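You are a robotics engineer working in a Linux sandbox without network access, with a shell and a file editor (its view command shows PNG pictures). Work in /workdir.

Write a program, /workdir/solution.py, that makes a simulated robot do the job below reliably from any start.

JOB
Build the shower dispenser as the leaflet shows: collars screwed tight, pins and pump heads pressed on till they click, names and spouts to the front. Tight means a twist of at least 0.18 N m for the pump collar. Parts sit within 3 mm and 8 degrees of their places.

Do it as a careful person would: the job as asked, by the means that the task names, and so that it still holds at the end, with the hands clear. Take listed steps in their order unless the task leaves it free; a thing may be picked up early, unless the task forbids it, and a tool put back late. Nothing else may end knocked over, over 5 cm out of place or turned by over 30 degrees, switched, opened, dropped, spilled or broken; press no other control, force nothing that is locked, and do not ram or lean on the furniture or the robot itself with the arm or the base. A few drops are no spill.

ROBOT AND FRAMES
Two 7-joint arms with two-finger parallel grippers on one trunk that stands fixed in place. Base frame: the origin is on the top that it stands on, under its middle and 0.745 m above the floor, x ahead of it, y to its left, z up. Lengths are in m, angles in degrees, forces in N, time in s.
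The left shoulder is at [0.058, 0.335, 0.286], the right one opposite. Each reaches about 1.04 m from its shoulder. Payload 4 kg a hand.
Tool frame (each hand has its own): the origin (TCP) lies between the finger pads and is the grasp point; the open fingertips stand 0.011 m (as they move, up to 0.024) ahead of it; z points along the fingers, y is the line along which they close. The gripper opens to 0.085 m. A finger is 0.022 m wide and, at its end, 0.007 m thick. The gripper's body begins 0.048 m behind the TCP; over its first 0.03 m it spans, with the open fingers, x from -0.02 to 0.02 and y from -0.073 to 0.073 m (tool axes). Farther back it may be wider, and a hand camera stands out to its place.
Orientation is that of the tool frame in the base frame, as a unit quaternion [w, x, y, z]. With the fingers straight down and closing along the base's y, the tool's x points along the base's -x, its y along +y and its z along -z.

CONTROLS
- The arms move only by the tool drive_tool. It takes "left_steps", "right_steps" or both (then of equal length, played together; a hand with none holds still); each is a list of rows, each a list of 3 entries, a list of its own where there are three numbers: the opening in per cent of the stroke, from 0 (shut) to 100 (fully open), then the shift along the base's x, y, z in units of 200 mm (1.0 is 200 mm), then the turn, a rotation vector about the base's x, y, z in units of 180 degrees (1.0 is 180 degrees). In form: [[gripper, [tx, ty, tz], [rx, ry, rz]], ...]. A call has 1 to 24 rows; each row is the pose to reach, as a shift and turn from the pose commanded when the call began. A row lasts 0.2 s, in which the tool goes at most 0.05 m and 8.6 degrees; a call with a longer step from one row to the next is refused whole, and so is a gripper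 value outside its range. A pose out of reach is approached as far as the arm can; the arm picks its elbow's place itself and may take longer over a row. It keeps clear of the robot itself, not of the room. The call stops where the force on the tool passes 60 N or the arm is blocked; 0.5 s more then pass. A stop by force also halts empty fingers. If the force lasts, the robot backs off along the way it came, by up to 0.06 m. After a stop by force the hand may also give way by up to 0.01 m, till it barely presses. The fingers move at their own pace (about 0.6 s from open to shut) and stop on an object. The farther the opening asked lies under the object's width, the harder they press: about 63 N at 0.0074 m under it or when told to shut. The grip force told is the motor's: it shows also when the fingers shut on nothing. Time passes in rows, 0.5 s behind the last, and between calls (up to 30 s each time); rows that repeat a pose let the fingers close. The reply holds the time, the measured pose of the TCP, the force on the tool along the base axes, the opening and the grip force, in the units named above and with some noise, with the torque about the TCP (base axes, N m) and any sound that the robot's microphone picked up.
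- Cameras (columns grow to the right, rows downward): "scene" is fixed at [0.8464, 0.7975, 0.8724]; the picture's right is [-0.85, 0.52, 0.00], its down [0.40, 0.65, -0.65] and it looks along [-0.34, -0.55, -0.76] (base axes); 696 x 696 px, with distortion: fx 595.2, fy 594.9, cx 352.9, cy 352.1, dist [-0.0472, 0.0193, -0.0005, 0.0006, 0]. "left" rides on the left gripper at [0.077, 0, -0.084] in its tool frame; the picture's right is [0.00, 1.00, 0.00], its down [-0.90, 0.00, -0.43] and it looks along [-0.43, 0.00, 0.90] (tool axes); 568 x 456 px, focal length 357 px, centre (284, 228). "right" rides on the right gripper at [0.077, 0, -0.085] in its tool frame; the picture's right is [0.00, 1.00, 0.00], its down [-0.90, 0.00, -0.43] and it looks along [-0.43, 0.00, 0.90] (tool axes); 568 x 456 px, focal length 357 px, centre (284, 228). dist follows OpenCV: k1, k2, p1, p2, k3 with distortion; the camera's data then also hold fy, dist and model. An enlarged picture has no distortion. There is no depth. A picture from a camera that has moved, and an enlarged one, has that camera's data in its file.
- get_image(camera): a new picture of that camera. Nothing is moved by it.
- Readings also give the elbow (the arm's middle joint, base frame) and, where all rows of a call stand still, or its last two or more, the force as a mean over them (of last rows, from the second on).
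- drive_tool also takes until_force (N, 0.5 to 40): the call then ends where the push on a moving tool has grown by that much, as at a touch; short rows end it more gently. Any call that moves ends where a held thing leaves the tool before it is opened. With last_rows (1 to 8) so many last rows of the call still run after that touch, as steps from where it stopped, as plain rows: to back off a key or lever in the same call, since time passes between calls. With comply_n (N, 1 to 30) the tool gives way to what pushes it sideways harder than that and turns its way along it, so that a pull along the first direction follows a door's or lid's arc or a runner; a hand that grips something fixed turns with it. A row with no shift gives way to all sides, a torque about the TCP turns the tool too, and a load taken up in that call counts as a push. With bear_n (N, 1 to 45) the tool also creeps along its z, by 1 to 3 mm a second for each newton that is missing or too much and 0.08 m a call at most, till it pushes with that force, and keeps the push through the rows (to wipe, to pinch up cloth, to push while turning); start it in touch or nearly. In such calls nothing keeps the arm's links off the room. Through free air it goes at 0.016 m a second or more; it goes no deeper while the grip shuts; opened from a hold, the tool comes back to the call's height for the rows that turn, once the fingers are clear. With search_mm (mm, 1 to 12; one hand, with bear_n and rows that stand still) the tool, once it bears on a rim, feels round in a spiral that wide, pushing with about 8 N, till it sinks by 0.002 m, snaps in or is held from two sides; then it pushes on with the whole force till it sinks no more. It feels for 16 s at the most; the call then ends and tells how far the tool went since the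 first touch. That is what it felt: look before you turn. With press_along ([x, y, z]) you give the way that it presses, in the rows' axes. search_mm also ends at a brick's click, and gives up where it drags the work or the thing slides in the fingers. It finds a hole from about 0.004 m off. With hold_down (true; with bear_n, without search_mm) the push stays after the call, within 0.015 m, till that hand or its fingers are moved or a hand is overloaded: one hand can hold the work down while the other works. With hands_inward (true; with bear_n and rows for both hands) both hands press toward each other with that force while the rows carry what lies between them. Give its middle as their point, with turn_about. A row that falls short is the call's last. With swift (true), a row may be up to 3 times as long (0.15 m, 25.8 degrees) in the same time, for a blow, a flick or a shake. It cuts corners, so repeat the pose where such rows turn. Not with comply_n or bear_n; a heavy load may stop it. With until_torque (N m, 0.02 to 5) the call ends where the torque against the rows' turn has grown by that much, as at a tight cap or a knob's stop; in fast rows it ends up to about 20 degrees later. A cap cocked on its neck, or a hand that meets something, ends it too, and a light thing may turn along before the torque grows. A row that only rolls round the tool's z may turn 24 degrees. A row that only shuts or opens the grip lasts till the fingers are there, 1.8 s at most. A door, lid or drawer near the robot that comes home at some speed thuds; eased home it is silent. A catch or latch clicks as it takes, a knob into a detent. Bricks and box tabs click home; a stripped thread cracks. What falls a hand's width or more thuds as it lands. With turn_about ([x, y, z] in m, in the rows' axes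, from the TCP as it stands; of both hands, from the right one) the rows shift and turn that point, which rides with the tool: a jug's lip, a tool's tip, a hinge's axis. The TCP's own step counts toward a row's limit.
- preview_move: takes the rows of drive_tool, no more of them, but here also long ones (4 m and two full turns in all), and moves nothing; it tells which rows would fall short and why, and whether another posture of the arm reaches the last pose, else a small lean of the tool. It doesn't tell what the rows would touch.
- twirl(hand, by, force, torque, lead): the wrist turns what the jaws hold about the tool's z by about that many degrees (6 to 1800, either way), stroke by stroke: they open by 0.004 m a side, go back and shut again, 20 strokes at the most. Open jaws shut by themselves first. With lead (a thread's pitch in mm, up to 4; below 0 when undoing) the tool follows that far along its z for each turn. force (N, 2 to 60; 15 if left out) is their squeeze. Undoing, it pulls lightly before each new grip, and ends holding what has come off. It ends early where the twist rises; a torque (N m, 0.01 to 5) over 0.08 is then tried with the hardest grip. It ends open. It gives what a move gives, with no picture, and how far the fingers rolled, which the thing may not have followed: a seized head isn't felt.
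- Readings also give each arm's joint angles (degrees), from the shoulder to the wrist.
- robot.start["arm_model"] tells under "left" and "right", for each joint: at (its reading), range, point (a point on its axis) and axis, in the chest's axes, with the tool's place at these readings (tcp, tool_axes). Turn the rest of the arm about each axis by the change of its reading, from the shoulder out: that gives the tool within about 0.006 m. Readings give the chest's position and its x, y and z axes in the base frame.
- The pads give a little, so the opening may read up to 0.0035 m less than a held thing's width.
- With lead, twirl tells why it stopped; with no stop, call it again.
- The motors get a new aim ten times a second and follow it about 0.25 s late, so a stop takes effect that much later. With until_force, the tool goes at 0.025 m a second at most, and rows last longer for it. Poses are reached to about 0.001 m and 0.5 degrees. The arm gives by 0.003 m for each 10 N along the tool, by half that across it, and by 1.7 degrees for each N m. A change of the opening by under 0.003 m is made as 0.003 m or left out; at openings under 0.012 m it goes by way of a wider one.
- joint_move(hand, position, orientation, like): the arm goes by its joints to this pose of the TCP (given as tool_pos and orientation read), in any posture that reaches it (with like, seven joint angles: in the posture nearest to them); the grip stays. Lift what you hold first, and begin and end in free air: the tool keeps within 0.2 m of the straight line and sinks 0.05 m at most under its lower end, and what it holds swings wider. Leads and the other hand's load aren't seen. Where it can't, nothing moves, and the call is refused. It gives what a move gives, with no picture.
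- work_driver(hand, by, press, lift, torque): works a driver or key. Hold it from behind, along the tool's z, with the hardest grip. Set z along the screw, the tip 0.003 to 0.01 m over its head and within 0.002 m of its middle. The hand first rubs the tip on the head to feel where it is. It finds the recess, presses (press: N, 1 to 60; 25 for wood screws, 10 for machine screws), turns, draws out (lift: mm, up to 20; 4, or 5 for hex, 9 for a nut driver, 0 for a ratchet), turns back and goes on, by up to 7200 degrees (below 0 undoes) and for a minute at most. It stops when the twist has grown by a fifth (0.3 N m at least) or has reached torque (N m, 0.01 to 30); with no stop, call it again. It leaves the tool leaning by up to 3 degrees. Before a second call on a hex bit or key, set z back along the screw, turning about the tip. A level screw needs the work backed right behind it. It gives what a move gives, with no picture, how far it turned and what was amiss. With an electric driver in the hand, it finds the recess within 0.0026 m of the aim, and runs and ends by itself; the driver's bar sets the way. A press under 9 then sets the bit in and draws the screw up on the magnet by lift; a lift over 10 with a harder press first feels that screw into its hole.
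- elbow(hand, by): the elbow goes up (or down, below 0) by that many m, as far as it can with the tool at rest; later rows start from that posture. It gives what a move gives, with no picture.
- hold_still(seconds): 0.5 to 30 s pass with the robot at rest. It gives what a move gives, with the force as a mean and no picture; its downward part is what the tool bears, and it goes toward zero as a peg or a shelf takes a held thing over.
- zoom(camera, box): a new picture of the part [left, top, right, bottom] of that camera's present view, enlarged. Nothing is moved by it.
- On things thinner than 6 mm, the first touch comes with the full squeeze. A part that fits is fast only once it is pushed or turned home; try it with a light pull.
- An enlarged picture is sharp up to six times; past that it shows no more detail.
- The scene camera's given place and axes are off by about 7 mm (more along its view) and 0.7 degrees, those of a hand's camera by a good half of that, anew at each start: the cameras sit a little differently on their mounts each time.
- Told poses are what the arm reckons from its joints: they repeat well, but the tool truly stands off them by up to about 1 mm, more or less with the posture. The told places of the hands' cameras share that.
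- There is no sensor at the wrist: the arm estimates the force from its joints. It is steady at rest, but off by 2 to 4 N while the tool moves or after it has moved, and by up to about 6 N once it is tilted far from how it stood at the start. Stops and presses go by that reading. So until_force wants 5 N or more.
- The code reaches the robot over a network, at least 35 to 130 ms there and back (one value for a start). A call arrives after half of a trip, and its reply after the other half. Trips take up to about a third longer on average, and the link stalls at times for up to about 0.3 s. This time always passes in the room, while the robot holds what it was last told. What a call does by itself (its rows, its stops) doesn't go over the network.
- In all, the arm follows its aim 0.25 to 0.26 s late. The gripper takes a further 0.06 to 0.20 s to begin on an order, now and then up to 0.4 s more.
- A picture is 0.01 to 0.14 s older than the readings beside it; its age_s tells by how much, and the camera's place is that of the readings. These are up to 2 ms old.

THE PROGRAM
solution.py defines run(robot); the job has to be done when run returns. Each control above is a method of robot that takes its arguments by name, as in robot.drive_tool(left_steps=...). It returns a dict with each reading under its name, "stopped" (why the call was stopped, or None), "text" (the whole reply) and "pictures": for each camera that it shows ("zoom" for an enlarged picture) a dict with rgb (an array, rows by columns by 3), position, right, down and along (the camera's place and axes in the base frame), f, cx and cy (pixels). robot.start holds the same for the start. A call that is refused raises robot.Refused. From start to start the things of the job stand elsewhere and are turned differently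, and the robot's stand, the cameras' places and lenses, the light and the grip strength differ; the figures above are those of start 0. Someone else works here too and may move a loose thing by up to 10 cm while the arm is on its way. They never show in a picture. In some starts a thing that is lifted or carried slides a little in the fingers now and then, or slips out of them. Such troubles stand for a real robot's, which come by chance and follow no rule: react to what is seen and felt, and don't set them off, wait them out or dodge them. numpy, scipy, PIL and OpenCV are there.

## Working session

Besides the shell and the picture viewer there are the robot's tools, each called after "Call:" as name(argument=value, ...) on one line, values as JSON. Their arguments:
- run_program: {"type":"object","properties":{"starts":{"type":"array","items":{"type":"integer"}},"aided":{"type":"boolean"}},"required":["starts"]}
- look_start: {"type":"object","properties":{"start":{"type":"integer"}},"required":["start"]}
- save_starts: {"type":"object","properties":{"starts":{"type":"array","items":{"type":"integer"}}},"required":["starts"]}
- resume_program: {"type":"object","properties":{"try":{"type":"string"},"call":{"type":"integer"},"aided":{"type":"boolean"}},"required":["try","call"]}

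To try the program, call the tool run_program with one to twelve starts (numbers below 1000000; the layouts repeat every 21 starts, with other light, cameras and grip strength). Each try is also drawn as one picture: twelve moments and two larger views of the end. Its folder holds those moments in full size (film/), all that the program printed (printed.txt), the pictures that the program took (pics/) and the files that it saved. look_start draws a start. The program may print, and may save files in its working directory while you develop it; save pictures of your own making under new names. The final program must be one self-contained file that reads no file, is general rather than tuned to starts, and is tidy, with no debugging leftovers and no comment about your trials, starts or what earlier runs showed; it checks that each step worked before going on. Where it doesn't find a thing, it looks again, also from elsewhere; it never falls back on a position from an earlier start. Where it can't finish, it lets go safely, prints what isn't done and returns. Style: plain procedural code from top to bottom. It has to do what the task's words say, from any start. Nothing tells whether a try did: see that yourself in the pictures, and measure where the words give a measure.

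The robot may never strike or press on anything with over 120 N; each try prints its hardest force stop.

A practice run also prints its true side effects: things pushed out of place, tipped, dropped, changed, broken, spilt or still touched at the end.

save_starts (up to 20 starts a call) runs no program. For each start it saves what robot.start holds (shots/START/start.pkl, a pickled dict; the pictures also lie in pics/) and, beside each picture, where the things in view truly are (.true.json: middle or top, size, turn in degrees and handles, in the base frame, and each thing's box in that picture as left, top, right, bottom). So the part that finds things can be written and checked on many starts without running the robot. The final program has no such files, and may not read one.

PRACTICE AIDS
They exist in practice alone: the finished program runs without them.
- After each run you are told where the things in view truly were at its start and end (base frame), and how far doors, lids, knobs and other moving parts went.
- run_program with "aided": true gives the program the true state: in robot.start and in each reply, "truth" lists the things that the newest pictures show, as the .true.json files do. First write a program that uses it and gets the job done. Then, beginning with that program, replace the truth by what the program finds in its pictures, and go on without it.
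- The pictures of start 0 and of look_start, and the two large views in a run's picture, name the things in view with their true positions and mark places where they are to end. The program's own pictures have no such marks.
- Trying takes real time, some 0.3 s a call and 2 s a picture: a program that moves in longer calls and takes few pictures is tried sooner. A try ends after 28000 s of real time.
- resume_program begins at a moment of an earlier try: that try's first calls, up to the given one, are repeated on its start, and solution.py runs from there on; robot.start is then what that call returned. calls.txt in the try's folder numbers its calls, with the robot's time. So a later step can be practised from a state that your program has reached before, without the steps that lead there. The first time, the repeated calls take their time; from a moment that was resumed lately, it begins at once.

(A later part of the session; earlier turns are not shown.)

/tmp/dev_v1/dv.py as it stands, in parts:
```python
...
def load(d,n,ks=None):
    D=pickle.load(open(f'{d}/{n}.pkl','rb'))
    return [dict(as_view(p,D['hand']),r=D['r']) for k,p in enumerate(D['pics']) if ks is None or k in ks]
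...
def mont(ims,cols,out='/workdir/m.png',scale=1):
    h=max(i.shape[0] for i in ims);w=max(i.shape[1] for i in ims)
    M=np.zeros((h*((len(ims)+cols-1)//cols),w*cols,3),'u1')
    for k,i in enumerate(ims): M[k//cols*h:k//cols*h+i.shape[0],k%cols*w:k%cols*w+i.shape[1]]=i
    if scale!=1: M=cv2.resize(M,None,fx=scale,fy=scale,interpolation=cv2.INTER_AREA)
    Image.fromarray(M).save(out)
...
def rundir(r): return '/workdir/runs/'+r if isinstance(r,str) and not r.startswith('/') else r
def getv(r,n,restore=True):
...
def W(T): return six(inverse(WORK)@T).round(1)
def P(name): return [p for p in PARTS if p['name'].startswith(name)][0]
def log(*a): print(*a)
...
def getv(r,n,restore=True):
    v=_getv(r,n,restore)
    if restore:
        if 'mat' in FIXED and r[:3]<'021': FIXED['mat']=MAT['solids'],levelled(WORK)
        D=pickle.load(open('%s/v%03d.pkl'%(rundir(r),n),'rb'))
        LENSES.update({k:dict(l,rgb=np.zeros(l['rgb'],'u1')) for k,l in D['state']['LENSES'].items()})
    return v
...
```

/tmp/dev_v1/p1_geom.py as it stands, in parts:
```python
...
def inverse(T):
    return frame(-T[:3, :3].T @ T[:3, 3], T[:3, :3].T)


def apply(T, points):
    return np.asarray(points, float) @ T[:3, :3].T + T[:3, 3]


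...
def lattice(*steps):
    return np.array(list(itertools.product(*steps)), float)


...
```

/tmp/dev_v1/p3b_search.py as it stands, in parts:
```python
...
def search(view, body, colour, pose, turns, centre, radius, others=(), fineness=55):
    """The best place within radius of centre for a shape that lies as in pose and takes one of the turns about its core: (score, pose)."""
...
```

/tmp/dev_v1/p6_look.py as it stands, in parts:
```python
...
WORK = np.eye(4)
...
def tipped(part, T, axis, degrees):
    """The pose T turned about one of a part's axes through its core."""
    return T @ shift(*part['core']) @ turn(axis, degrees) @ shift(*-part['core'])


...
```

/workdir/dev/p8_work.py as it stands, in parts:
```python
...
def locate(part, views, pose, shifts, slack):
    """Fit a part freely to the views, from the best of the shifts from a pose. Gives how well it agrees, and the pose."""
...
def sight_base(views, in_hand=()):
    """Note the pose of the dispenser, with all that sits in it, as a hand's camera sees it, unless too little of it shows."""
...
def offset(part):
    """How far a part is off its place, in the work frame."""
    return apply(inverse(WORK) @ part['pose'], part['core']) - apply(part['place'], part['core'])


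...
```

```bash
cd /workdir; python dev/sm.py 030; sed -n '/===== drip trough/,/===== orange name/p' runs/030_start68/log.txt | cut -c1-230
```

```text
030_start100 SLIP:green_plate@132 feel:green_plate feel:collar_blue feel:head_blue
030_start61 feel:drip_trough SLIP:first_pin@435 feel:collar_orange
030_start65 feel:blue_bottlex2
030_start67 SLIP:drip_trough@70 SLIP:blue_plate@217 feel:second_pin
030_start68 feel:drip_grid
030_start69 feel:drip_trough SLIP:first_pin@431 feel:first_pin feel:head_green SLIP:head_blue@914
030_start70 notake:drip_grid@128 gone:drip_grid@140 notake:pump_orange@641 gone:pump_orange@655 notake:pump_orange@680 gone:collar_orange@814
030_start71 feel:green_bottle SLIP:locking_bar@439
030_start72 feel:collar_green feel:collar_blue
030_start73 notake:drip_trough@65 feel:blue_plate feel:head_green feel:head_blue
030_start74 notake:collar_orange@683 gone:collar_orange@699 feel:collar_blue
030_start75 feel:drip_trough SLIP:second_pin@393
  54   46.1  ===== drip trough
  54   46.1  plan drip trough ('left', '3.3', 19.0, 'W[  53.7 -248.5   31.8 -180.     0.    89.9]', 'W[ 80.9  12.   37.9 180.    0.   90. ]', '0.0', False) cpu0.6
  58  109.5  travel left W[  53.7 -248.5  101.8 -180.     0.    89.9] -> True cpu0.0
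  60  110.6   snap left #33 f380
  60  110.6   inspected 0.9769874639081123 way0 W[  33.4 -260.5    0.2    0.    -0.  -179.9]
  60  110.6  inspect drip trough left -> True cpu0.1
  61  110.6  snap left #34 f357
  61  110.6  plan drip trough ('left', '2.7', 19.0, 'W[  53.9 -248.5   32.1 -180.     0.    90.1]', 'W[ 80.9  12.   37.9 180.    0.   90. ]', '0.0', False) cpu0.1
  64  114.2   snap left #35 f357
  64  114.2   last look 1.0 0.7115384615384616 (0.27569372119871915, 0.09245463164671178)
  68  119.2  take drip trough leg -> True cpu0.1
  71  124.2   travel left W[ 80.9  11.9  73.8 180.    0.   90. ] drip trough -> True cpu0.4
  73  125.2   snap left #36 f357
  74  125.2   snap left #37 f365
  74  125.2   look_in_hand drip trough left -> True cpu0.0
  74  125.2   base [ 0.3 -0.7 -0.  -0.  -0.1  0.2]
  74  125.2   choose_goal drip trough leg True -> True cpu0.0
  76  128.5   short 0.13740319530228362
  79  131.8  put drip trough leg -> True cpu0.8
  81  132.9  snap left #38 f357
  82  132.9  snap left #39 f408
  85  135.0  snap left #40 f428
  85  135.0  base [ 0.2 -0.   0.1 -0.  -0.1 -0.1]
  85  135.0  measured W[  59.9   -0.1    5.9   -0.    -0.4 -179.9] 0.9902394822562622
  85  135.0  done drip trough W[  59.9   -0.1    5.9   -0.    -0.4 -179.9]
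  85  135.0  ===== drip grid
  85  135.0  plan drip grid ('left', '4.3', 52.0, 'W[ 106.3 -253.1   34.2 -179.9    0.1   89.9]', 'W[ 60.4   7.   43.8 180.    0.   90. ]', '1.3', False) cpu0.8
  89  142.0  travel left W[ 106.4 -253.   104.2 -179.9    0.1   89.9] -> True cpu0.0
  91  143.1   snap left #41 f387
  91  143.1   inspected 0.9211928427806362 way0 W[ 106.2 -260.3   -0.4    0.1   -0.1 -180. ]
  91  143.1  inspect drip grid left -> True cpu0.2
  92  143.1  snap left #42 f357
  92  143.1  plan drip grid ('left', '4.2', 52.0, 'W[ 106.3 -260.2   34.3 -179.9    0.1   90. ]', 'W[ 60.4   0.   43.8 180.    0.   90. ]', '1.3', False) cpu0.5
  95  147.3   snap left #43 f357
  95  147.3   last look 0.9418520774925855 0.8815028901734104 (0.4306086244382542, 0.287326940997688)
  99  153.0  take drip grid leg -> True cpu0.1
 102  157.0   travel left W[ 60.5  -0.3  86.6 180.    0.   90. ] drip grid -> True cpu0.2
 104  158.0   snap left #44 f357
 105  158.0   snap left #45 f357
 105  158.0   look_in_hand drip grid left -> True cpu0.0
 105  158.0   base [-0.1  0.2 -0.2 -0.   0.2  0.1]
 105  158.0   choose_goal drip grid leg True -> True cpu0.1
 107  161.6   ## drive_tool {'stopped': 'stopped in row 4 (left hand): the force on the tool changed by as much as was asked; the commanded pose now li'} [-1.0, 0.2, -0.2] 0.0364 52.3
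 108  165.5    ## drive_tool {'stopped': 'stopped in row 2 (left hand): it sank and bears again, or is held from two sides; the commanded pose is now th', 'the left tool went since the first touch': [0.0005, 0.0016, -0.0054]} [-1.
 108  165.5   feel_round left -> None cpu0.0
 108  165.5   short 6.01577012285437
 111  168.7  put drip grid leg -> True cpu0.6
 113  169.8  snap left #46 f357
 114  169.8  snap left #47 f427
 117  171.9  snap left #48 f445
 117  171.9  base [ 0.2 -0.1  0.3  0.2 -0.1 -0.2]
 117  171.9  measured W[ 59.6  -2.6  11.8  -0.4   1.  179.7] 0.8935643180258709
 117  171.9  done drip grid W[ 59.6  -2.6  11.8  -0.4   1.  179.7]
 117  171.9  ===== green name plate
 117  171.9  plan green name plate ('left', '2.4', 21.0, 'W[ 169.7 -339.4   44.9 -179.9    0.1   89.6]', 'W[  30.1  -62.    56.9 -180.     0.    90. ]', '1.7', False) cpu0.3
 121  178.9  travel left W[ 169.8 -339.3  114.9 -179.9    0.1   89.6] -> True cpu0.0
 123  179.9   snap left #49 f772
 123  179.9   inspected 0.9934243458036007 way0 W[ 169.6 -339.3   -0.    -0.1    0.1   -0. ]
 123  179.9  inspect green name plate left -> True cpu0.1
 124  179.9  snap left #50 f357
 124  179.9  plan green name plate ('left', '2.4', 21.0, 'W[ 169.7 -339.2   44.9 -179.9    0.1   90. ]', 'W[  30.1  -62.    56.9 -180.     0.    90. ]', '1.7', False) cpu0.1
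 127  183.5   snap left #51 f750
 127  183.5   last look 0.9992484638405101 1.0 (0.27349849966428713, 0.12415698936599212)
 131  188.8  take green name plate leg -> True cpu0.1
 134  193.6   travel left W[  30.2  -61.7  108.2 -180.     0.    90. ] green name plate -> True cpu0.2
 136  194.7   snap left #52 f357
 137  194.7   snap left #53 f747
 137  194.7   look_in_hand green name plate left -> True cpu0.0
 137  194.7   base [ 0.   0.   0.  -0.2  0.1  0.1]
 137  194.7   choose_goal green name plate leg True -> True cpu0.0
 139  198.5   short 3.1174952144520773
 140  199.7   MOVED drive_tool name plate [ 30. -62.  30.] -> [ 30. -62.  27.] tilt 0 0 yaw 45.0 45.0 in tool [ 1. -0.  3.] dist 33
 142  201.8  put green name plate leg -> True cpu0.5
 144  202.9  snap left #54 f357
 145  202.9  snap left #55 f918
 148  205.0  snap left #56 f961
 148  205.0  base [-0.1  0.1  0.5  0.2 -0.1 -0. ]
 148  205.0  measured W[ 29.9 -62.   10.7   0.1   0.2   0.2] 0.9270153736337848
 148  205.0  done green name plate W[ 29.9 -62.   10.7   0.1   0.2   0.2]
 148  205.0  ===== orange name plate
```

```bash
cd /workdir && for r in 023 024 027; do python dev/sm.py $r | tr ' ' '\n' | grep '^feel:' | sed -E 's/x[0-9]+$//; s/_(green|blue|orange)//; s/(green|blue|orange|first|second)_//' | sort | uniq -c | tr '\n' ' '; echo " <- $r $(ls -d runs/${r}_* | wc -l)"; done; python dev/sm.py 030 | tr ' ' '\n' | grep '^feel:' | sed -E 's/x[0-9]+$//; s/_(green|blue|orange)//; s/(green|blue|orange|first|second)_//' | sort | uniq -c | tr '\n' ' '; cat dev/vm.py dev/dv.py
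```

```text
      1 feel:bottle      13 feel:collar       3 feel:drip_trough       2 feel:pin  <- 023 12
      1 feel:bottle      10 feel:collar       1 feel:drip_grid       1 feel:drip_trough       1 feel:pin       7 feel:plate  <- 024 11
     13 feel:collar       3 feel:drip_trough       1 feel:head       2 feel:pin       5 feel:plate  <- 027 8
      2 feel:bottle       5 feel:collar       1 feel:drip_grid       3 feel:drip_trough       4 feel:head       2 feel:pin       2 feel:plate """vm.py RUN part n1 n2 ...: montage of logged views with the part's noted pose drawn"""
exec(open('/workdir/dev/dv.py').read())
r=sys.argv[1];ims=[]
for n in map(int,sys.argv[3:]):
    v=getv(r,n);p=P(sys.argv[2]);T=p['pose'] if p['pose'] is not None else v['tool']@p['grip'] if p['grip'] is not None and 'tool' in v else None
    im=cv2.resize(draw(v,[(p['body'],T)] if T is not None else []),(500,400),interpolation=cv2.INTER_AREA);cv2.putText(im,str(n),(4,18),0,.6,(255,255,0),2);ims.append(im)
mont(ims,3)
import re,itertools,numpy as np,cv2,pickle,glob,sys,time
from scipy.spatial.transform import Rotation
from PIL import Image
np.set_printoptions(precision=2,suppress=True,linewidth=170)
for _f in sorted(glob.glob('/workdir/dev/p[1-9]*.py')): exec(compile(open(_f).read(),_f,'exec'))
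def load(d,n,ks=None):
    D=pickle.load(open(f'{d}/{n}.pkl','rb'))
    return [dict(as_view(p,D['hand']),r=D['r']) for k,p in enumerate(D['pics']) if ks is None or k in ks]
def draw(view,items,others=(),s=1):
    im=cv2.resize(view['rgb'],None,fx=s,fy=s,interpolation=cv2.INTER_CUBIC)
    for body,T in items:
        X,px,n,o,i=edge_points(view,body,T,others)
        for p,oo in zip((px+.5)*s-.5,o): cv2.circle(im,tuple(int(round(a*16)) for a in p),8,(255,255,0) if oo else (255,0,255),-1,cv2.LINE_8,4)
    return im
def mont(ims,cols,out='/workdir/m.png',scale=1):
    h=max(i.shape[0] for i in ims);w=max(i.shape[1] for i in ims)
    M=np.zeros((h*((len(ims)+cols-1)//cols),w*cols,3),'u1')
    for k,i in enumerate(ims): M[k//cols*h:k//cols*h+i.shape[0],k%cols*w:k%cols*w+i.shape[1]]=i
    if scale!=1: M=cv2.resize(M,None,fx=scale,fy=scale,interpolation=cv2.INTER_AREA)
    Image.fromarray(M).save(out)
def six(T): return np.r_[T[:3,3],Rotation.from_matrix(T[:3,:3]).as_euler('xyz',degrees=True)]
def joint(items,reaches,eye='left',fixeye=False):
    """items: list of dict(views, make(params)->shape, par{}, free[], T, spread)"""
    for reach in reaches:
        n=6+sum(6+len(it.get('free',[])) for it in items);H=np.zeros((n,n));g=np.zeros(n);k=6;st=[]
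        H[:6,:6]=np.diag(np.array([10,10,10,.02,.02,.02])**-2.)*(1e12 if fixeye else 1)
        for it in items:
            free=it.get('free',[]);par=it.get('par',{});b=it['make'](**par);T=it['T'];m=6+len(free);db=[]
            for f in free:
                for e in (.002,-.002):
                    b2=it['make'](**dict(par,**{f:par[f]+e}))
                    if len(b2['P'])==len(b['P']):break
                else: b2=b
                db.append((b2,e))
            ws=[]
            for v in it['views']:
                X,way,e,w,idx=edge_rows(v,b,T,reach,it.get('others',()))
                if not len(X):continue
                C=camera(v);wl=way@C[:3,:3]
                J=np.zeros((len(X),n));J[:,:6]=-np.c_[wl,np.cross(apply(inverse(C),X),wl)]
                J[:,k:k+6]=np.c_[way,np.cross(X-T[:3,3],way)]
                for j,(b2,eps) in enumerate(db):
                    out=unit(X-apply(T,b['P'][idx]))
                    J[:,k+6+j]=((((b2['P']-b['P'])[idx]@T[:3,:3].T)+out*(b2['radius']-b['radius'])[idx,None])*way).sum(1)/eps
                ww=w/(.35+.5*reach)**2;H+=J.T@(J*ww[:,None]);g+=J.T@(ww*e);ws.append(np.c_[w,e])
            sp=np.array(it.get('spread',[5]*6),float);sp[3:]=np.radians(sp[3:])
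            H[k:k+m,k:k+m]+=np.diag(np.r_[np.maximum(sp,1e-6),np.full(len(free),1.)]**-2);k+=m
            ws=np.vstack(ws);st.append((round(np.minimum(ws[:,0]*2.5,1).mean(),2).item(),round(np.sqrt((ws[:,0]*ws[:,1]**2).sum()/ws[:,0].sum()),3).item()))
        x=np.linalg.solve(H,g);sd=np.sqrt(np.diag(np.linalg.inv(H)));EYES[eye]=EYES.get(eye,np.eye(4))@nudge(np.eye(4),x[:6]);k=6
        for it in items:
            it['T']=nudge(it['T'],x[k:k+6]);k+=6;it['sd']={}
            for f in it.get('free',[]): it['par'][f]+=x[k];it['sd'][f]=sd[k];k+=1
    print('eye',six(EYES[eye]),st)
    for it in items: print('  ',it.get('name',''),six(it['T']),' '.join('%s=%.2f(%.2f)'%(f,it['par'][f],it['sd'][f]) for f in it.get('free',[])))
import warnings;warnings.filterwarnings('ignore')
def rundir(r): return '/workdir/runs/'+r if isinstance(r,str) and not r.startswith('/') else r
def getv(r,n,restore=True):
    D=pickle.load(open('%s/v%03d.pkl'%(rundir(r),n),'rb'));rgb=cv2.imdecode(D['jpg'],1)
    v=dict(D['view'],rgb=rgb,like={},soft=cv2.GaussianBlur(np.sqrt(rgb.astype(np.float32)+12)*20,(0,0),0.8))
    if 'cast' not in v:
        v['cast']=0
        if CASTS.get('run')!=r:
            CASTS.clear();CASTS['run']=r
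            for k in range(9,nlast(r),5):
                E=pickle.load(open('%s/v%03d.pkl'%(rundir(r),k),'rb'));white_balance(dict(E['view'],rgb=cv2.imdecode(E['jpg'],1)))
        white_balance(v)
    if restore:
        s=D['state'];EYES.clear();EYES.update(s['EYES']);FIXED.clear();FIXED.update(s['FIXED']);WORK[:]=s['WORK'];ARMS.update(s['ARMS']);STATE.update(reply=D['reply'],busy=s['busy'])
        PARTS[:]=kit()
        PARTS.extend(new_part('tube','tube','wood') for _ in s['parts'][len(PARTS):])
        for p,q in zip(PARTS,s['parts']): p.update({k:x for k,x in q.items() if k not in('place',)},rest=None if q['rest'] is None else p['rests'][min(q['rest'][0],len(p['rests'])-1)] if q['rest'] else p['anyhow'])
    return v
def nlast(r): return len(glob.glob(rundir(r)+'/v*.pkl'))
def W(T): return six(inverse(WORK)@T).round(1)
def P(name): return [p for p in PARTS if p['name'].startswith(name)][0]
def log(*a): print(*a)
def _s(T): return W(T) if isinstance(T,np.ndarray) else ('way%d'%([i for k in KINDS.values() for i,w in enumerate(k['rests']) if w is T]+[-1])[0] if T else None)
_getv=getv
def getv(r,n,restore=True):
    v=_getv(r,n,restore)
    if restore:
        if 'mat' in FIXED and r[:3]<'021': FIXED['mat']=MAT['solids'],levelled(WORK)
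        D=pickle.load(open('%s/v%03d.pkl'%(rundir(r),n),'rb'))
        LENSES.update({k:dict(l,rgb=np.zeros(l['rgb'],'u1')) for k,l in D['state']['LENSES'].items()})
    return v
def due(part): return True
import ast
def setcall(r,n):
    b=re.search(r'\n%d \w+ \{.*?(?=\n\d+ [a-z_]+ \{)'%n,open(rundir(r)+'/texts.txt').read(),re.S)[0]
    STATE['reply']=dict(STATE['reply'],**{k:ast.literal_eval(x) for k,x in re.findall(r'\n((?:left|right)_[a-z_ ]+): (.*)',b)})
STATE.update(bumps=0,give_up=1e9)
```

```bash
cd /workdir && cat dev/p3_fit.py | sed -n 1,170p; python - <<'EOF'
exec(open('/workdir/dev/dv.py').read())
r='030_start68'
for n in (44,45,46,47,48,54):
    D=pickle.load(open('%s/v%03d.pkl'%(rundir(r),n),'rb'));getv(r,n)
    print(n,[(t['name'],apply(inverse(WORK),np.array(t['centre'])*1000).round(1),t['tilt'],t['yaw']) for t in D['truth'] if 'drip' in t['name']], W(P('drip trough')['pose']))
ims=[]
for n in (45,47,48):
    v=getv(r,n);ims.append(v['rgb'])
mont(ims,3)
EOF
```

```text
# ---------------------------------------------------------------- fitting shapes to pictures

EYES = {}


def as_view(picture, name):
    u, _, vt = np.linalg.svd(np.column_stack([picture['right'], picture['down'], picture['along']]))
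    rgb = np.asarray(picture['rgb'])
    return dict(name=name, told=frame(np.array(picture['position']) * 1000, u @ vt), f=picture['f'],
                centre=np.array([picture['cx'], picture['cy']]) - 0.5, rgb=rgb,
                soft=cv2.GaussianBlur(np.sqrt(rgb.astype(np.float32) + 12) * 20, (0, 0), 0.8), blockers=[], like={}, mat=np.zeros((0, 2)), cast=0)


def camera(view):
    return view['told'] @ EYES.get(view['name'], np.eye(4))


def project(view, points):
    c = apply(inverse(camera(view)), points)
    return c[..., :2] / np.maximum(c[..., 2:], 1e-3) * view['f'] + view['centre']


def on_level(view, pixels, z):
    """Where the rays through these pixels meet the level z."""
    C = camera(view)
    flat = (np.asarray(pixels, float) - view['centre']) / view['f']
    rays = np.concatenate([flat, np.ones_like(flat[..., :1])], -1) @ C[:3, :3].T
    return C[:3, 3] + rays * (z - C[2, 3]) / np.minimum(rays[..., 2:], -1e-3)


def in_picture(view, pixels, border=2):
    h, w = view['rgb'].shape[:2]
    return (pixels[..., 0] > border) & (pixels[..., 0] < w - 1 - border) & (pixels[..., 1] > border) & (pixels[..., 1] < h - 1 - border)


def sample(image, pixels):
    flat = pixels.reshape(-1, 2).astype(np.float32)
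    flat = np.vstack([flat, np.zeros((-len(flat) % 1000, 2), np.float32)]).reshape(-1, 1000, 2)
    values = cv2.remap(image, flat, None, cv2.INTER_LINEAR, borderMode=cv2.BORDER_REPLICATE)
    return values.reshape((-1,) + image.shape[2:])[:pixels[..., 0].size].reshape(pixels.shape[:-1] + image.shape[2:])


def covered(view, points, others=(), margin=0.25):
    """Which points the fingers or the other shapes hide in this view."""
    eye, out = camera(view)[:3, 3], np.zeros(len(points), bool)
    for solids, T in list(view['blockers']) + list(others):
        back = inverse(T)
        origin, local = apply(back, eye), apply(back, points)
        near = hidden([bounds(solids)], origin, local, min(margin, 0))
        if near.any():
            out[near] |= hidden(solids, origin, local[near], margin)
    return out


def seen_edges(body, eye, every=1):
    """The edge samples that a shape turns to the eye: points, tangents, outward ways and outline flags, in its own frame."""
    P, tangent, n1, n2, radius, side = (body[k][::every] for k in ('P', 'T', 'n1', 'n2', 'radius', 'side'))
    toward = unit(eye - P)
    across = unit(np.cross(tangent, toward))
    face1, face2 = (n1 * toward).sum(1) > 0, (n2 * toward).sum(1) > 0
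    outline = (face1 != face2) | (side != 0)
    across *= np.where(side != 0, side, np.sign((across * (n1 + n2)).sum(1)) + 0.0)[:, None]
    ok = (outline | (face1 & face2 & (radius < 0.9))) & (np.abs((tangent * toward).sum(1)) < 0.97)
    points = P + radius[:, None] * np.where(outline[:, None], across, unit(n1 + n2))
    ok[ok] = ~hidden(body['solids'], eye, points[ok])
    return points[ok], tangent[ok], across[ok], (outline & body['own'][::every])[ok], np.flatnonzero(ok)


def edge_points(view, body, T, others=()):
    """The visible edge samples of a shape at pose T: points, pixels, outward picture normals and outline flags."""
    local, tangent, across, outline, index = seen_edges(body, apply(inverse(T), camera(view)[:3, 3]))
    X = apply(T, local)
    pixels = project(view, X)
    ok = in_picture(view, pixels, 3)
    ok[ok] = ~covered(view, X[ok], others)
    X, pixels = X[ok], pixels[ok]
    along = project(view, X + 0.1 * tangent[ok] @ T[:3, :3].T) - pixels
    normal = unit(np.column_stack([-along[:, 1], along[:, 0]]))
    outward = ((project(view, X + 0.1 * across[ok] @ T[:3, :3].T) - pixels) * normal).sum(1)
    return X, pixels, normal * np.where(outward < 0, -1, 1)[:, None], outline[ok], index[ok]


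def find_edges(view, pixels, normal, reach):
    """Offset along each normal of the likeliest edge within reach pixels, and its strength."""
    steps = np.arange(-int(reach) - 3, int(reach) + 4)
    along = np.column_stack([-normal[:, 1], normal[:, 0]])
    line = pixels[:, None] + steps[:, None] * normal[:, None]
    profile = sum(sample(view['soft'], line + k * along[:, None]) for k in (-1.5, 0, 1.5)) / 3
    slope = np.linalg.norm(profile[:, 2:] - profile[:, :-2], axis=2) / 2
    left, middle, right = slope[:, :-2], slope[:, 1:-1], slope[:, 2:]
    offset = steps[2:-2] + 0.5 * (left - right) / np.minimum(left - 2 * middle + right, -1e-6)
    worth = np.where((middle > left) & (middle >= right), middle ** 0.7 * np.exp(-np.minimum((offset / reach) ** 2, 20)), 0)
    best, rows = worth.argmax(1), np.arange(len(pixels))
    found = worth[rows, best] > 0
    return np.where(found, offset[rows, best], 0), np.where(found, middle[rows, best], 0)


def edge_rows(view, body, T, reach, others=()):
    """For each visible edge sample: its point, the way that it would move, how far (mm), and a weight."""
    X, pixels, normal, _, index = edge_points(view, body, T, others)
    if len(X) == 0:
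        return X, X, np.zeros(0), np.zeros(0), index
    C = camera(view)
    local = apply(inverse(C), X)
    scale = view['f'] / local[:, 2]
    reach = max(reach * np.median(scale), 1.2)
    offset, strength = find_edges(view, pixels, normal, reach)
    way = np.column_stack([normal, -(normal * local[:, :2]).sum(1) / local[:, 2]]) @ C[:3, :3].T
    weight = np.clip((strength - 1.5) / 6, 0, 1) / (1 + (offset / (0.4 * reach)) ** 2) ** 2
    return X, way, offset / scale, weight, index


def fit(pairs, T, spread=(5, 5, 5, 5, 5, 5), reaches=(3, 2, 1.2, 0.7, 0.4, 0.3), others=(), axes=None, prior=None):
    """Move shapes together till their edges lie on the edges in the views that they are paired with.

    spread tells how far it may be from prior along and about the given axes (mm, degrees).
    Gives the pose, the share of its visible edges that were found, and their number.
    """
    prior = T if prior is None else prior
    basis = np.kron(np.eye(2), np.eye(3) if axes is None else axes[:3, :3])
    sigma = np.maximum(np.r_[spread[:3], np.radians(spread[3:])], 1e-6)
    share, count = 0.0, 0
    for reach in reaches:
        X, way, error, weight, _ = (np.concatenate(c) for c in zip(*[edge_rows(v, body, T, reach, others) for v, body in pairs]))
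        count = len(X)
        if count < 8:
            return T, 0.0, count
        J = np.column_stack([way, np.cross(X - T[:3, 3], way)]) @ basis
        off = np.r_[T[:3, 3] - prior[:3, 3], rotvec(T[:3, :3] @ prior[:3, :3].T)] @ basis
        w = weight / (0.35 + 0.5 * reach) ** 2
        step = np.linalg.solve(J.T @ (J * w[:, None]) + np.diag(sigma ** -2), J.T @ (w * error) - off / sigma ** 2)
        T = nudge(T, basis @ step)
        share = float(np.mean(np.minimum(weight * 2.5, 1)))
    return T, share, count


def fair_shares(normal):
    """Weights under which the few edge samples that run one way count nearly as much as the many that run another."""
    return 1 / (((normal @ normal.T) ** 8).sum(1) + 0.1 * len(normal))


def scan(view, body, T, shifts, slack, others=()):
    """How well a shape's edges lie within slack mm of the view's edges, for each of many shifts from T."""
    X, _, normal, _, _ = edge_points(view, body, T, others)
    if len(X) < 10:
        return np.zeros(len(shifts))
    X, normal = X[::len(X) // 200 + 1], normal[::len(X) // 200 + 1]
    reach = round(max(slack * view['f'] / np.median(np.linalg.norm(X - camera(view)[:3, 3], axis=1)), 1))
    if reach not in view['like']:
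        view['like'][reach] = cv2.GaussianBlur(view['soft'], (0, 0), reach / 2)
    image, at = view['like'][reach], project(view, X + shifts[:, None])
    across, along = (np.linalg.norm(sample(image, at + reach * way) - sample(image, at - reach * way), axis=2)
                     for way in (normal, normal[:, ::-1] * [-1, 1]))
    lift = np.maximum(across - along - 2, 0)
    return np.average(lift / (lift + 12), 1, fair_shares(normal))


def align(view, body, T, step, yaws=(0,), others=()):
    """The best of the poses that lie up to six steps aside from T and are turned by one of yaws."""
    core, shifts = apply(T, body['core']), step * lattice(range(-6, 7), range(-6, 7), [0])
    turned = [shift(*core) @ turn('z', yaw) @ shift(*-core) @ T for yaw in yaws]
    scores = np.array([scan(view, body, U, shifts, step, others) for U in turned])
    row, column = np.unravel_index(scores.argmax(), scores.shape)
    return shift(*shifts[column]) @ turned[row]
44 [('drip trough', array([59.6, -0. , 13.7]), 0, 45.0), ('drip grid', array([60.5,  0.7, 61.7]), 0, 45.0)] [  59.9   -0.1    5.9   -0.    -0.4 -179.9]
45 [('drip trough', array([59.6, -0. , 13.7]), 0, 45.0), ('drip grid', array([60.5,  0.7, 61.7]), 0, 45.0)] [  59.9   -0.1    5.9   -0.    -0.4 -179.9]
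46 [('drip trough', array([59.7, -0.3, 14.1]), 0, 45.0), ('drip grid', array([59.7, -3.1, 26. ]), 4, 45.0)] [  59.8   -2.7    5.9   -0.    -0.4 -179.9]
47 [('drip trough', array([59.7, -0.3, 14.1]), 0, 45.0), ('drip grid', array([59.7, -3.1, 26. ]), 4, 45.0)] [  59.8   -2.7    5.9   -0.    -0.4 -179.9]
48 [('drip trough', array([59.7, -0.3, 14.1]), 0, 45.0), ('drip grid', array([59.7, -3.1, 26. ]), 4, 45.0)] [  59.8   -2.7    5.9   -0.    -0.4 -179.9]
54 [('drip trough', array([60.9, -0.1, 13.7]), 0, 45.0), ('drip grid', array([60.9, -2.9, 25.7]), 4, 45.0)] [  59.8   -2.7    5.9   -0.    -0.4 -179.9]
```

View /workdir/m.png

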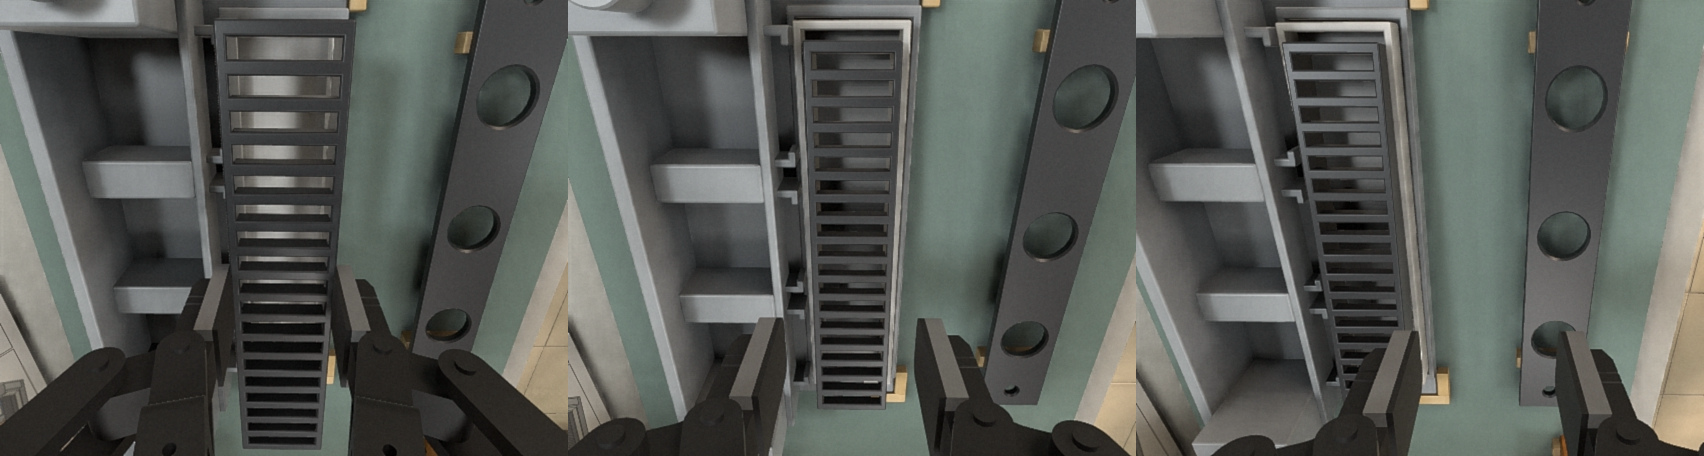

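```bash
cd /workdir && cat > /tmp/g1.py <<'EOF'
exec(open('/workdir/dev/dv.py').read())
for d in sorted(glob.glob('/workdir/runs/02[47]_start*')+glob.glob('/workdir/runs/030_start*')):
    r=d.split('/')[-1];L=open(d+'/log.txt').read().split('\n');cur='';sn=[]
    for l in L:
        if '=====' in l: cur=l.split('===== ')[1]
        if ' snap ' in l: sn.append(int(re.search(r'#(\d+)',l)[1]))
        if cur=='drip grid' and 'choose_goal' in l: k=sn[-1]
        if cur=='drip grid' and ' short ' in l: sh=float(l.split()[-1])
        if cur=='drip grid' and ' measured ' in l:
            getv(r,k);y0=W(P('drip trough')['pose'])[:2]
            vs=[getv(r,n) for n in sn[-2:]];y1=W(P('drip trough')['pose'])[:2]
            sight_base([getv(r,sn[-3],False)]+vs)
            p=P('drip grid');pose=p['pose'];near=np.arange(-2,2.1,.5);heights=np.arange(-2,16)-offset(p)[2]
            out=[locate(p,vs,tipped(p,pose,'x',t),lattice(near,near*2 if t else near,heights),0.5) for t in (0,-4.3,4.3)]
            print(r,'trough',y0,y1,'short %.1f'%sh,' | '.join('%.2f %s'%(s,W(T)[1:4]) for s,T in out))
EOF
timeout 570 python /tmp/g1.py
```

```text
024_start42 trough [59.1  0.2] [59.4  0.1] short 4.9 0.93 [-1.8 10.8 -0.8] | 0.93 [-2.3  9.3 -3.3] | 0.88 [ 0.5 12.5  4.8]
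024_start43 trough [60.2 -0.3] [58.9 -0.4] short 1.0 0.96 [-0.4  9.5 -0.1] | 0.93 [-2.3 10.4 -3.8] | 0.87 [ 1.  13.4  5.1]
024_start44 trough [60.4  0.6] [60.6 -2. ] short 1.6 0.97 [0.1 8.2 0.3] | 0.94 [ 2.   8.9 -3.7] | 0.88 [-0.4 13.5  4.4]
024_start45 trough [59.7 -0.7] [59.4 -0.3] short 5.6 0.94 [-0.9 10.3 -0.6] | 0.90 [-2.5 10.5 -4.4] | 0.85 [ 0.4 14.6  4.7]
024_start46 trough [60.9 -0.2] [61.9 -0.3] short 6.3 0.96 [ 0.9 10.7 -0.6] | 0.89 [ 2.   7.1 -4.7] | 0.90 [-1.5 10.2  3.4]
024_start47 trough [60.9  0.4] [60.8  0.1] short 5.9 0.96 [ 1.4  9.5 -0.2] | 0.94 [ 2.8  9.4 -3.6] | 0.89 [ 0.2 10.2  3.2]
024_start54 trough [60.   0.8] [58.1  0.3] short 0.8 0.94 [0.4 9.1 0.2] | 0.89 [ 1.9  9.3 -3.6] | 0.87 [-0.9  8.1  4. ]
024_start55 trough [60.4  0.5] [60.1  0.6] short 6.0 0.96 [ 1.4  9.7 -0.1] | 0.93 [ 3.3 10.9 -4. ] | 0.89 [-0.4  9.5  3.9]
024_start57 trough [59.2  0.1] [57.8 -1.8] short 1.0 0.93 [-2.   9.5 -0. ] | 0.88 [-2.9  9.4 -4.3] | 0.88 [-0.8 11.3  3.5]
024_start58 trough [60.   0.7] [60.2  0.9] short 5.5 0.95 [ 0.5  9.8 -0.2] | 0.93 [ 1.4  8.8 -3.3] | 0.90 [-0.6 11.2  3.3]
024_start59 trough [61.2  0.1] [60.8  0.1] short 6.3 0.98 [ 0.1  8.2 -0.5] | 0.90 [-0.5 10.3 -3.4] | 0.93 [ 2.9 10.5  3.8]
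027_start100 trough [59.4  1.1] [59.7 -0.2] short 7.6 0.97 [-0.1  9.1 -0.2] | 0.93 [ 0.7  8.2 -3.7] | 0.92 [-0.9 11.2  2.9]
027_start60 trough [60.1 -1. ] [61.2 -0.7] short 0.8 0.97 [-0.2  7.9  0.1] | 0.90 [-2.8 10.2 -4.1] | 0.91 [ 0.3 10.6  3.1]
027_start61 trough [59.4  1. ] [59.5 -1.2] short 2.0 0.96 [-0.1 10.  -0.6] | 0.91 [ 1.6 10.7 -4.2] | 0.88 [-1.4 13.7  4.1]
027_start62 trough [61.2 -0.3] [61.1 -0.5] short 5.9 0.96 [ 1.1 10.5 -0.5] | 0.94 [ 2.1  9.9 -3.6] | 0.89 [-0.7 12.6  4.6]
027_start63 trough [59.  -0.8] [59.  -0.9] short 6.4 0.94 [-1.6  8.6 -0.1] | 0.90 [-3.7  9.6 -3.7] | 0.87 [-0.4  9.7  3.3]
027_start64 trough [59.6 -0.3] [59.5 -0.5] short 6.1 0.93 [-1.9  9.4 -0.3] | 0.87 [-3.1  5.5 -3.4] | 0.92 [-0.1 12.8  3.6]
027_start65 trough [59.8  0.3] [60.4  0.5] short 4.9 0.96 [ 0.8  9.9 -0.2] | 0.92 [ 2.8 10.9 -4.1] | 0.90 [-0.8 10.   4.1]
027_start66 trough [59.8  0.1] [60.   0.2] short 0.2 0.95 [1.3 8.2 0.7] | 0.91 [-1.5 10.5 -3.8] | 0.87 [ 1.4 11.   3.5]
030_start100 trough [60.8  0.4] [60.7  0. ] short 6.8 0.95 [-0.3  9.6  0. ] | 0.89 [ 1.8 10.8 -3.9] | 0.88 [-0.9 11.3  2.9]
030_start61 trough [59.7  0.9] [59.9 -0.2] short 2.2 0.97 [-0.6  9.  -0.1] | 0.89 [ 2.  11.  -4.4] | 0.89 [-1.6 13.2  4.3]
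030_start65 trough [60.4 -0.3] [60.6  0.7] short 1.9 0.96 [ 0.8  9.9 -0.1] | 0.94 [ 2.   9.8 -3.7] | 0.92 [-0.  12.6  2.7]
030_start67 trough [60.7 -0.2] [60.5  0.2] short 6.4 0.94 [-0.5  9.5  0.5] | 0.88 [ 1.3  9.2 -3.4] | 0.91 [-2.6 10.8  3.8]
030_start68 trough [59.9 -0.1] [59.8 -2.7] short 6.0 0.89 [-2.6 11.9 -0.4] | 0.80 [-0.7 10.3 -5.1] | 0.93 [-3.5 16.2  4.2]
030_start69 trough [59.9  0.9] [60.3  0.9] short 4.9 0.96 [ 1.2  9.5 -0. ] | 0.94 [ 3.2  7.3 -4.9] | 0.89 [-0.1 12.5  4.5]
030_start70 trough [60.9 -0.1] [60.6  0.3] short 1.6 0.96 [-0.6  9.6  0.3] | 0.82 [-1.9 13.6 -4.7] | 0.94 [0.2 8.3 2.9]
030_start71 trough [60.   0.6] [60.1  1.5] short 1.4 0.97 [ 1.5  9.4 -0.1] | 0.93 [ 2.8  9.9 -4.2] | 0.90 [ 0.1 13.6  4.9]
030_start72 trough [60.8  0.2] [61.1 -0.6] short 7.5 0.96 [-0.5  9.9 -0.3] | 0.93 [ 1.   9.8 -3.9] | 0.90 [-1.2 12.9  2.5]
030_start73 trough [60.2  0.4] [60.8  1.6] short 0.5 0.95 [ 1.1 10.1  0.5] | 0.90 [ 2.4 11.1 -2.8] | 0.90 [0.5 9.6 3.7]
030_start74 trough [61.4  1.1] [60.7  1. ] short 6.9 0.99 [0.5 8.1 0.5] | 0.94 [ 3.9 11.8 -4. ] | 0.89 [-1.2  8.4  4.2]
030_start75 trough [59.8  0.3] [60.   0.3] short 5.3 0.96 [-0.   9.7 -0.2] | 0.92 [ 1.9 10.6 -3.8] | 0.87 [-1.2 13.5  4.1]
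```

```bash
cd /workdir && cat > /tmp/g2.py <<'EOF'
import glob,re
for d in sorted(glob.glob('/workdir/runs/02[347]_start*')+glob.glob('/workdir/runs/030_start*')):
    r=d.split('/')[-1];L=open(d+'/log.txt').read().split('\n');cur='';f=0
    for i,l in enumerate(L):
        if '=====' in l: cur=l.split('===== ')[1]
        if ' plan ' in l: h=re.findall(r"'([\d.]+)', (?:False|True)",l)
        if 'feel_round' in l and 'collar' not in cur:
            sh=next(x for x in L[i:] if ' short ' in x).split()[-1]
            me=next((x for x in L[i:] if ' measured ' in x),'')
            print(r[:3]+'_'+r[9:],cur[:22],'h',h,'short %.1f'%float(sh),re.findall(r'touch.: (\[.*?\])',L[i-1]),'sank' if 'sank' in L[i-1] else '-',re.findall(r'W\[.*\]',me))
EOF
python /tmp/g2.py | sed -E 's/  +/ /g'
```

```text
023_22 drip trough h ['0.7'] short 2.5 ['[-0.0027, -0.0022, -0.0036]'] - ['W[ 59.5 -0. 6.1 0.1 0.1 -179.9]']
023_23 drip trough h ['0.0'] short 0.3 ['[-0.0008, 0.0009, -0.0043]'] sank ['W[ 59.6 0.6 6. -0.4 -0.6 179.6]']
023_23 second pin h ['9.9'] short 6.4 ['[0.0009, 0.0018, -0.0141]'] sank ['W[ -0.3 101.3 102.5 -6.5 -5. 0.5]']
023_24 blue bottle h ['0.0'] short 0.3 ['[-0.0027, -0.0008, 0.0005]'] sank ['W[-0.2 61.4 6. 0.3 0.2 90.1]']
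023_27 drip trough h ['0.0'] short -0.0 ['[-0.0017, 0.0019, -0.0041]'] sank ['W[ 59.6 -0.6 6.7 -0. 0.3 180. ]']
023_40 second pin h ['3.1'] short 6.4 ['[0.0025, -0.0051, -0.0151]'] sank ['W[ 0.3 101.3 100.6 -0.4 1.4 0. ]']
024_42 drip trough h ['0.0'] short 0.8 ['[-0.0024, 0.0006, 0.0]'] sank ['W[59.1 0.2 5.5 -0.1 0.9 -0. ]']
024_43 green name plate h ['1.7'] short 1.4 ['[-0.0008, 0.0004, -0.0106]'] sank ['W[ 29.7 -61.2 12.8 0. -0. -0. ]']
024_44 drip grid h ['1.4'] short 1.6 ['[0.0009, 0.0027, -0.0095]'] sank ['W[ 60.1 0.7 9.4 -0.2 -0.8 -179.8]']
024_44 orange bottle h ['0.0'] short 0.1 ['[0.0003, 0.0019, -0.0236]'] sank ['W[ -0. -1. 5.9 0.3 -0.1 -89.5]']
024_45 green name plate h ['1.7'] short 0.3 ['[-0.0014, 0.0006, 0.0001]'] - ['W[ 29.8 -61.7 12.4 -0.7 0.2 0.9]']
024_45 orange name plate h ['1.7'] short 2.1 ['[-0.0009, 0.0022, 0.0003]'] sank ['W[30. 0.6 12.7 0.2 -0.1 0. ]']
024_57 green name plate h ['1.7'] short 1.6 ['[-0.0007, -0.0008, -0.0107]'] sank ['W[ 29.6 -62.8 12. -0.6 0. 0.3]']
024_57 orange name plate h ['1.7'] short 1.1 ['[-0.0005, 0.0011, -0.0114]'] sank ['W[30. 0.4 12.9 -0. 0.3 -0.2]']
024_58 orange name plate h ['1.7'] short 0.9 [] - ['W[31.1 -0.3 12.9 0.1 -1.2 -0.1]']
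024_58 second pin h ['10.0'] short 5.8 ['[-0.0001, 0.0003, -0.0041]'] sank ['W[ 0.1 100.6 104.7 -2.6 0.4 -0.5]']
024_59 green name plate h ['1.7'] short 2.2 ['[-0.0001, -0.001, -0.0098]'] sank ['W[ 29.7 -61.9 13.6 0.3 0. -0. ]']
027_100 drip trough h ['0.0'] short 0.7 ['[-0.0007, 0.0021, -0.0042]'] sank ['W[ 59.4 1.1 6.5 -0.1 -0.5 -180. ]']
027_100 blue name plate h ['1.7'] short 1.0 ['[-0.0024, 0.0002, 0.0004]'] sank ['W[30.1 61.8 12.3 -0. -0.1 0.2]']
027_60 green name plate h ['1.7'] short 1.7 ['[0.0, -0.0011, -0.0105]'] sank ['W[ 29.7 -62.4 12.8 -0.3 0.2 0.4]']
027_60 orange name plate h ['1.7'] short 0.9 ['[-0.0001, -0.0006, -0.0111]'] sank ['W[30.1 -0.4 12.3 -0.3 0.4 0.3]']
027_61 drip trough h ['0.0'] short 0.3 ['[-0.0017, 0.0036, -0.0049]'] sank ['W[ 61.5 0.9 9.5 0.2 2. -179.8]']
027_61 orange name plate h ['1.7'] short 1.1 ['[0.0, 0.0003, -0.0107]'] sank ['W[30. 0.3 12.3 -0.1 0.4 0.4]']
027_61 second pin h ['6.0'] short 6.1 ['[-0.0002, -0.0005, -0.0052]'] sank ['W[ -0.2 100.5 102.1 0.4 -0.1 0.4]']
027_61 head of the blue bottl h ['0.0'] short 11.1 ['[-0.0016, -0.0001, -0.0003]'] - []
027_61 head of the blue bottl h ['0.0'] short 12.6 ['[0.0021, -0.0013, 0.0002]'] - []
027_61 head of the blue bottl h ['0.0'] short 12.4 ['[0.002, -0.0012, 0.0002]'] - []
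027_63 drip trough h ['0.0'] short -0.0 ['[-0.0028, 0.0005, -0.0043]'] sank ['W[59. -0.8 5.3 -0.3 1.2 0. ]']
027_65 blue name plate h ['1.7'] short 2.1 ['[-0.0022, 0.0004, 0.0003]'] sank ['W[29.9 61.3 11.2 -0.6 -0.1 0.3]']
027_66 second pin h ['2.3'] short 13.4 ['[0.0005, 0.0011, -0.0056]'] sank ['W[ -1.1 102.8 97.6 -1.3 -0.3 -0. ]']
027_66 second pin h ['2.3'] short 0.6 ['[-0.0014, 0.0012, -0.0054]'] sank ['W[ -1.1 102.8 97.6 -1.3 -0.3 -0. ]']
030_100 green name plate h ['6.1'] short -0.2 [] - ['W[ 26.8 -62. 11.2 0.3 4.7 -0.3]']
030_100 head of the blue bottl h ['0.0'] short -0.3 [] - ['W[ -1. 62.7 132.8 0.6 2.2 -0.7]']
030_61 drip trough h ['0.0'] short 0.1 ['[-0.0004, 0.0023, -0.0048]'] sank ['W[ 59.7 0.9 6.3 -0.2 -0.3 179.7]']
030_65 blue bottle h ['0.0'] short 5.3 ['[0.002, 0.0007, -0.0003]'] - ['W[ 0.3 61.7 5.6 -0. -0.1 179.5]']
030_65 blue bottle h ['0.0'] short -0.7 ['[-0.0001, -0.0022, -0.0233]'] sank ['W[ 0.3 61.7 5.6 -0. -0.1 179.5]']
030_67 second pin h ['9.9'] short 7.5 ['[0.0014, 0.003, -0.0041]'] sank ['W[ -2.3 104.1 103.6 -4.2 -4.9 -0. ]']
030_68 drip grid h ['1.3'] short 6.0 ['[0.0005, 0.0016, -0.0054]'] sank ['W[ 59.6 -2.6 11.8 -0.4 1. 179.7]']
030_69 drip trough h ['0.0'] short 0.3 ['[0.0002, 0.0019, -0.0002]'] - ['W[ 59.9 0.9 6.2 0.1 -0.5 179.7]']
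030_69 first pin h ['6.0'] short 5.6 ['[0.001, 0.0001, -0.0074]'] sank ['W[ -0. -100.8 100.8 2. 0.5 -0.2]']
030_69 head of the green bott h ['0.0'] short 0.2 ['[0.0011, 0.002, -0.0022]'] - ['W[ -0.4 -62.5 133.5 0.2 -0.7 -1.2]']
030_71 green bottle h ['0.0'] short -0.1 ['[0.0007, 0.0013, -0.0246]'] sank ['W[ 0.6 -61.7 6. 0.1 -0. 90. ]']
030_73 blue name plate h ['1.7'] short 1.7 ['[-0.0028, -0.0002, 0.0003]'] sank ['W[30.4 61.2 12.6 -0.3 0.1 0.1]']
030_73 head of the green bott h ['0.0'] short 0.7 [] - ['W[ 1.2 -61.8 132.5 0.1 -0.3 -0.4]']
030_73 head of the blue bottl h ['0.0'] short 1.5 ['[0.0016, -0.0007, -0.0021]'] - ['W[ -0.1 63.2 133.2 -0.9 0.8 -0.5]']
030_75 drip trough h ['0.0'] short 0.7 ['[-0.001, 0.0024, -0.0001]'] sank ['W[ 59.8 0.3 6.9 -0. 0.2 179.9]']
```

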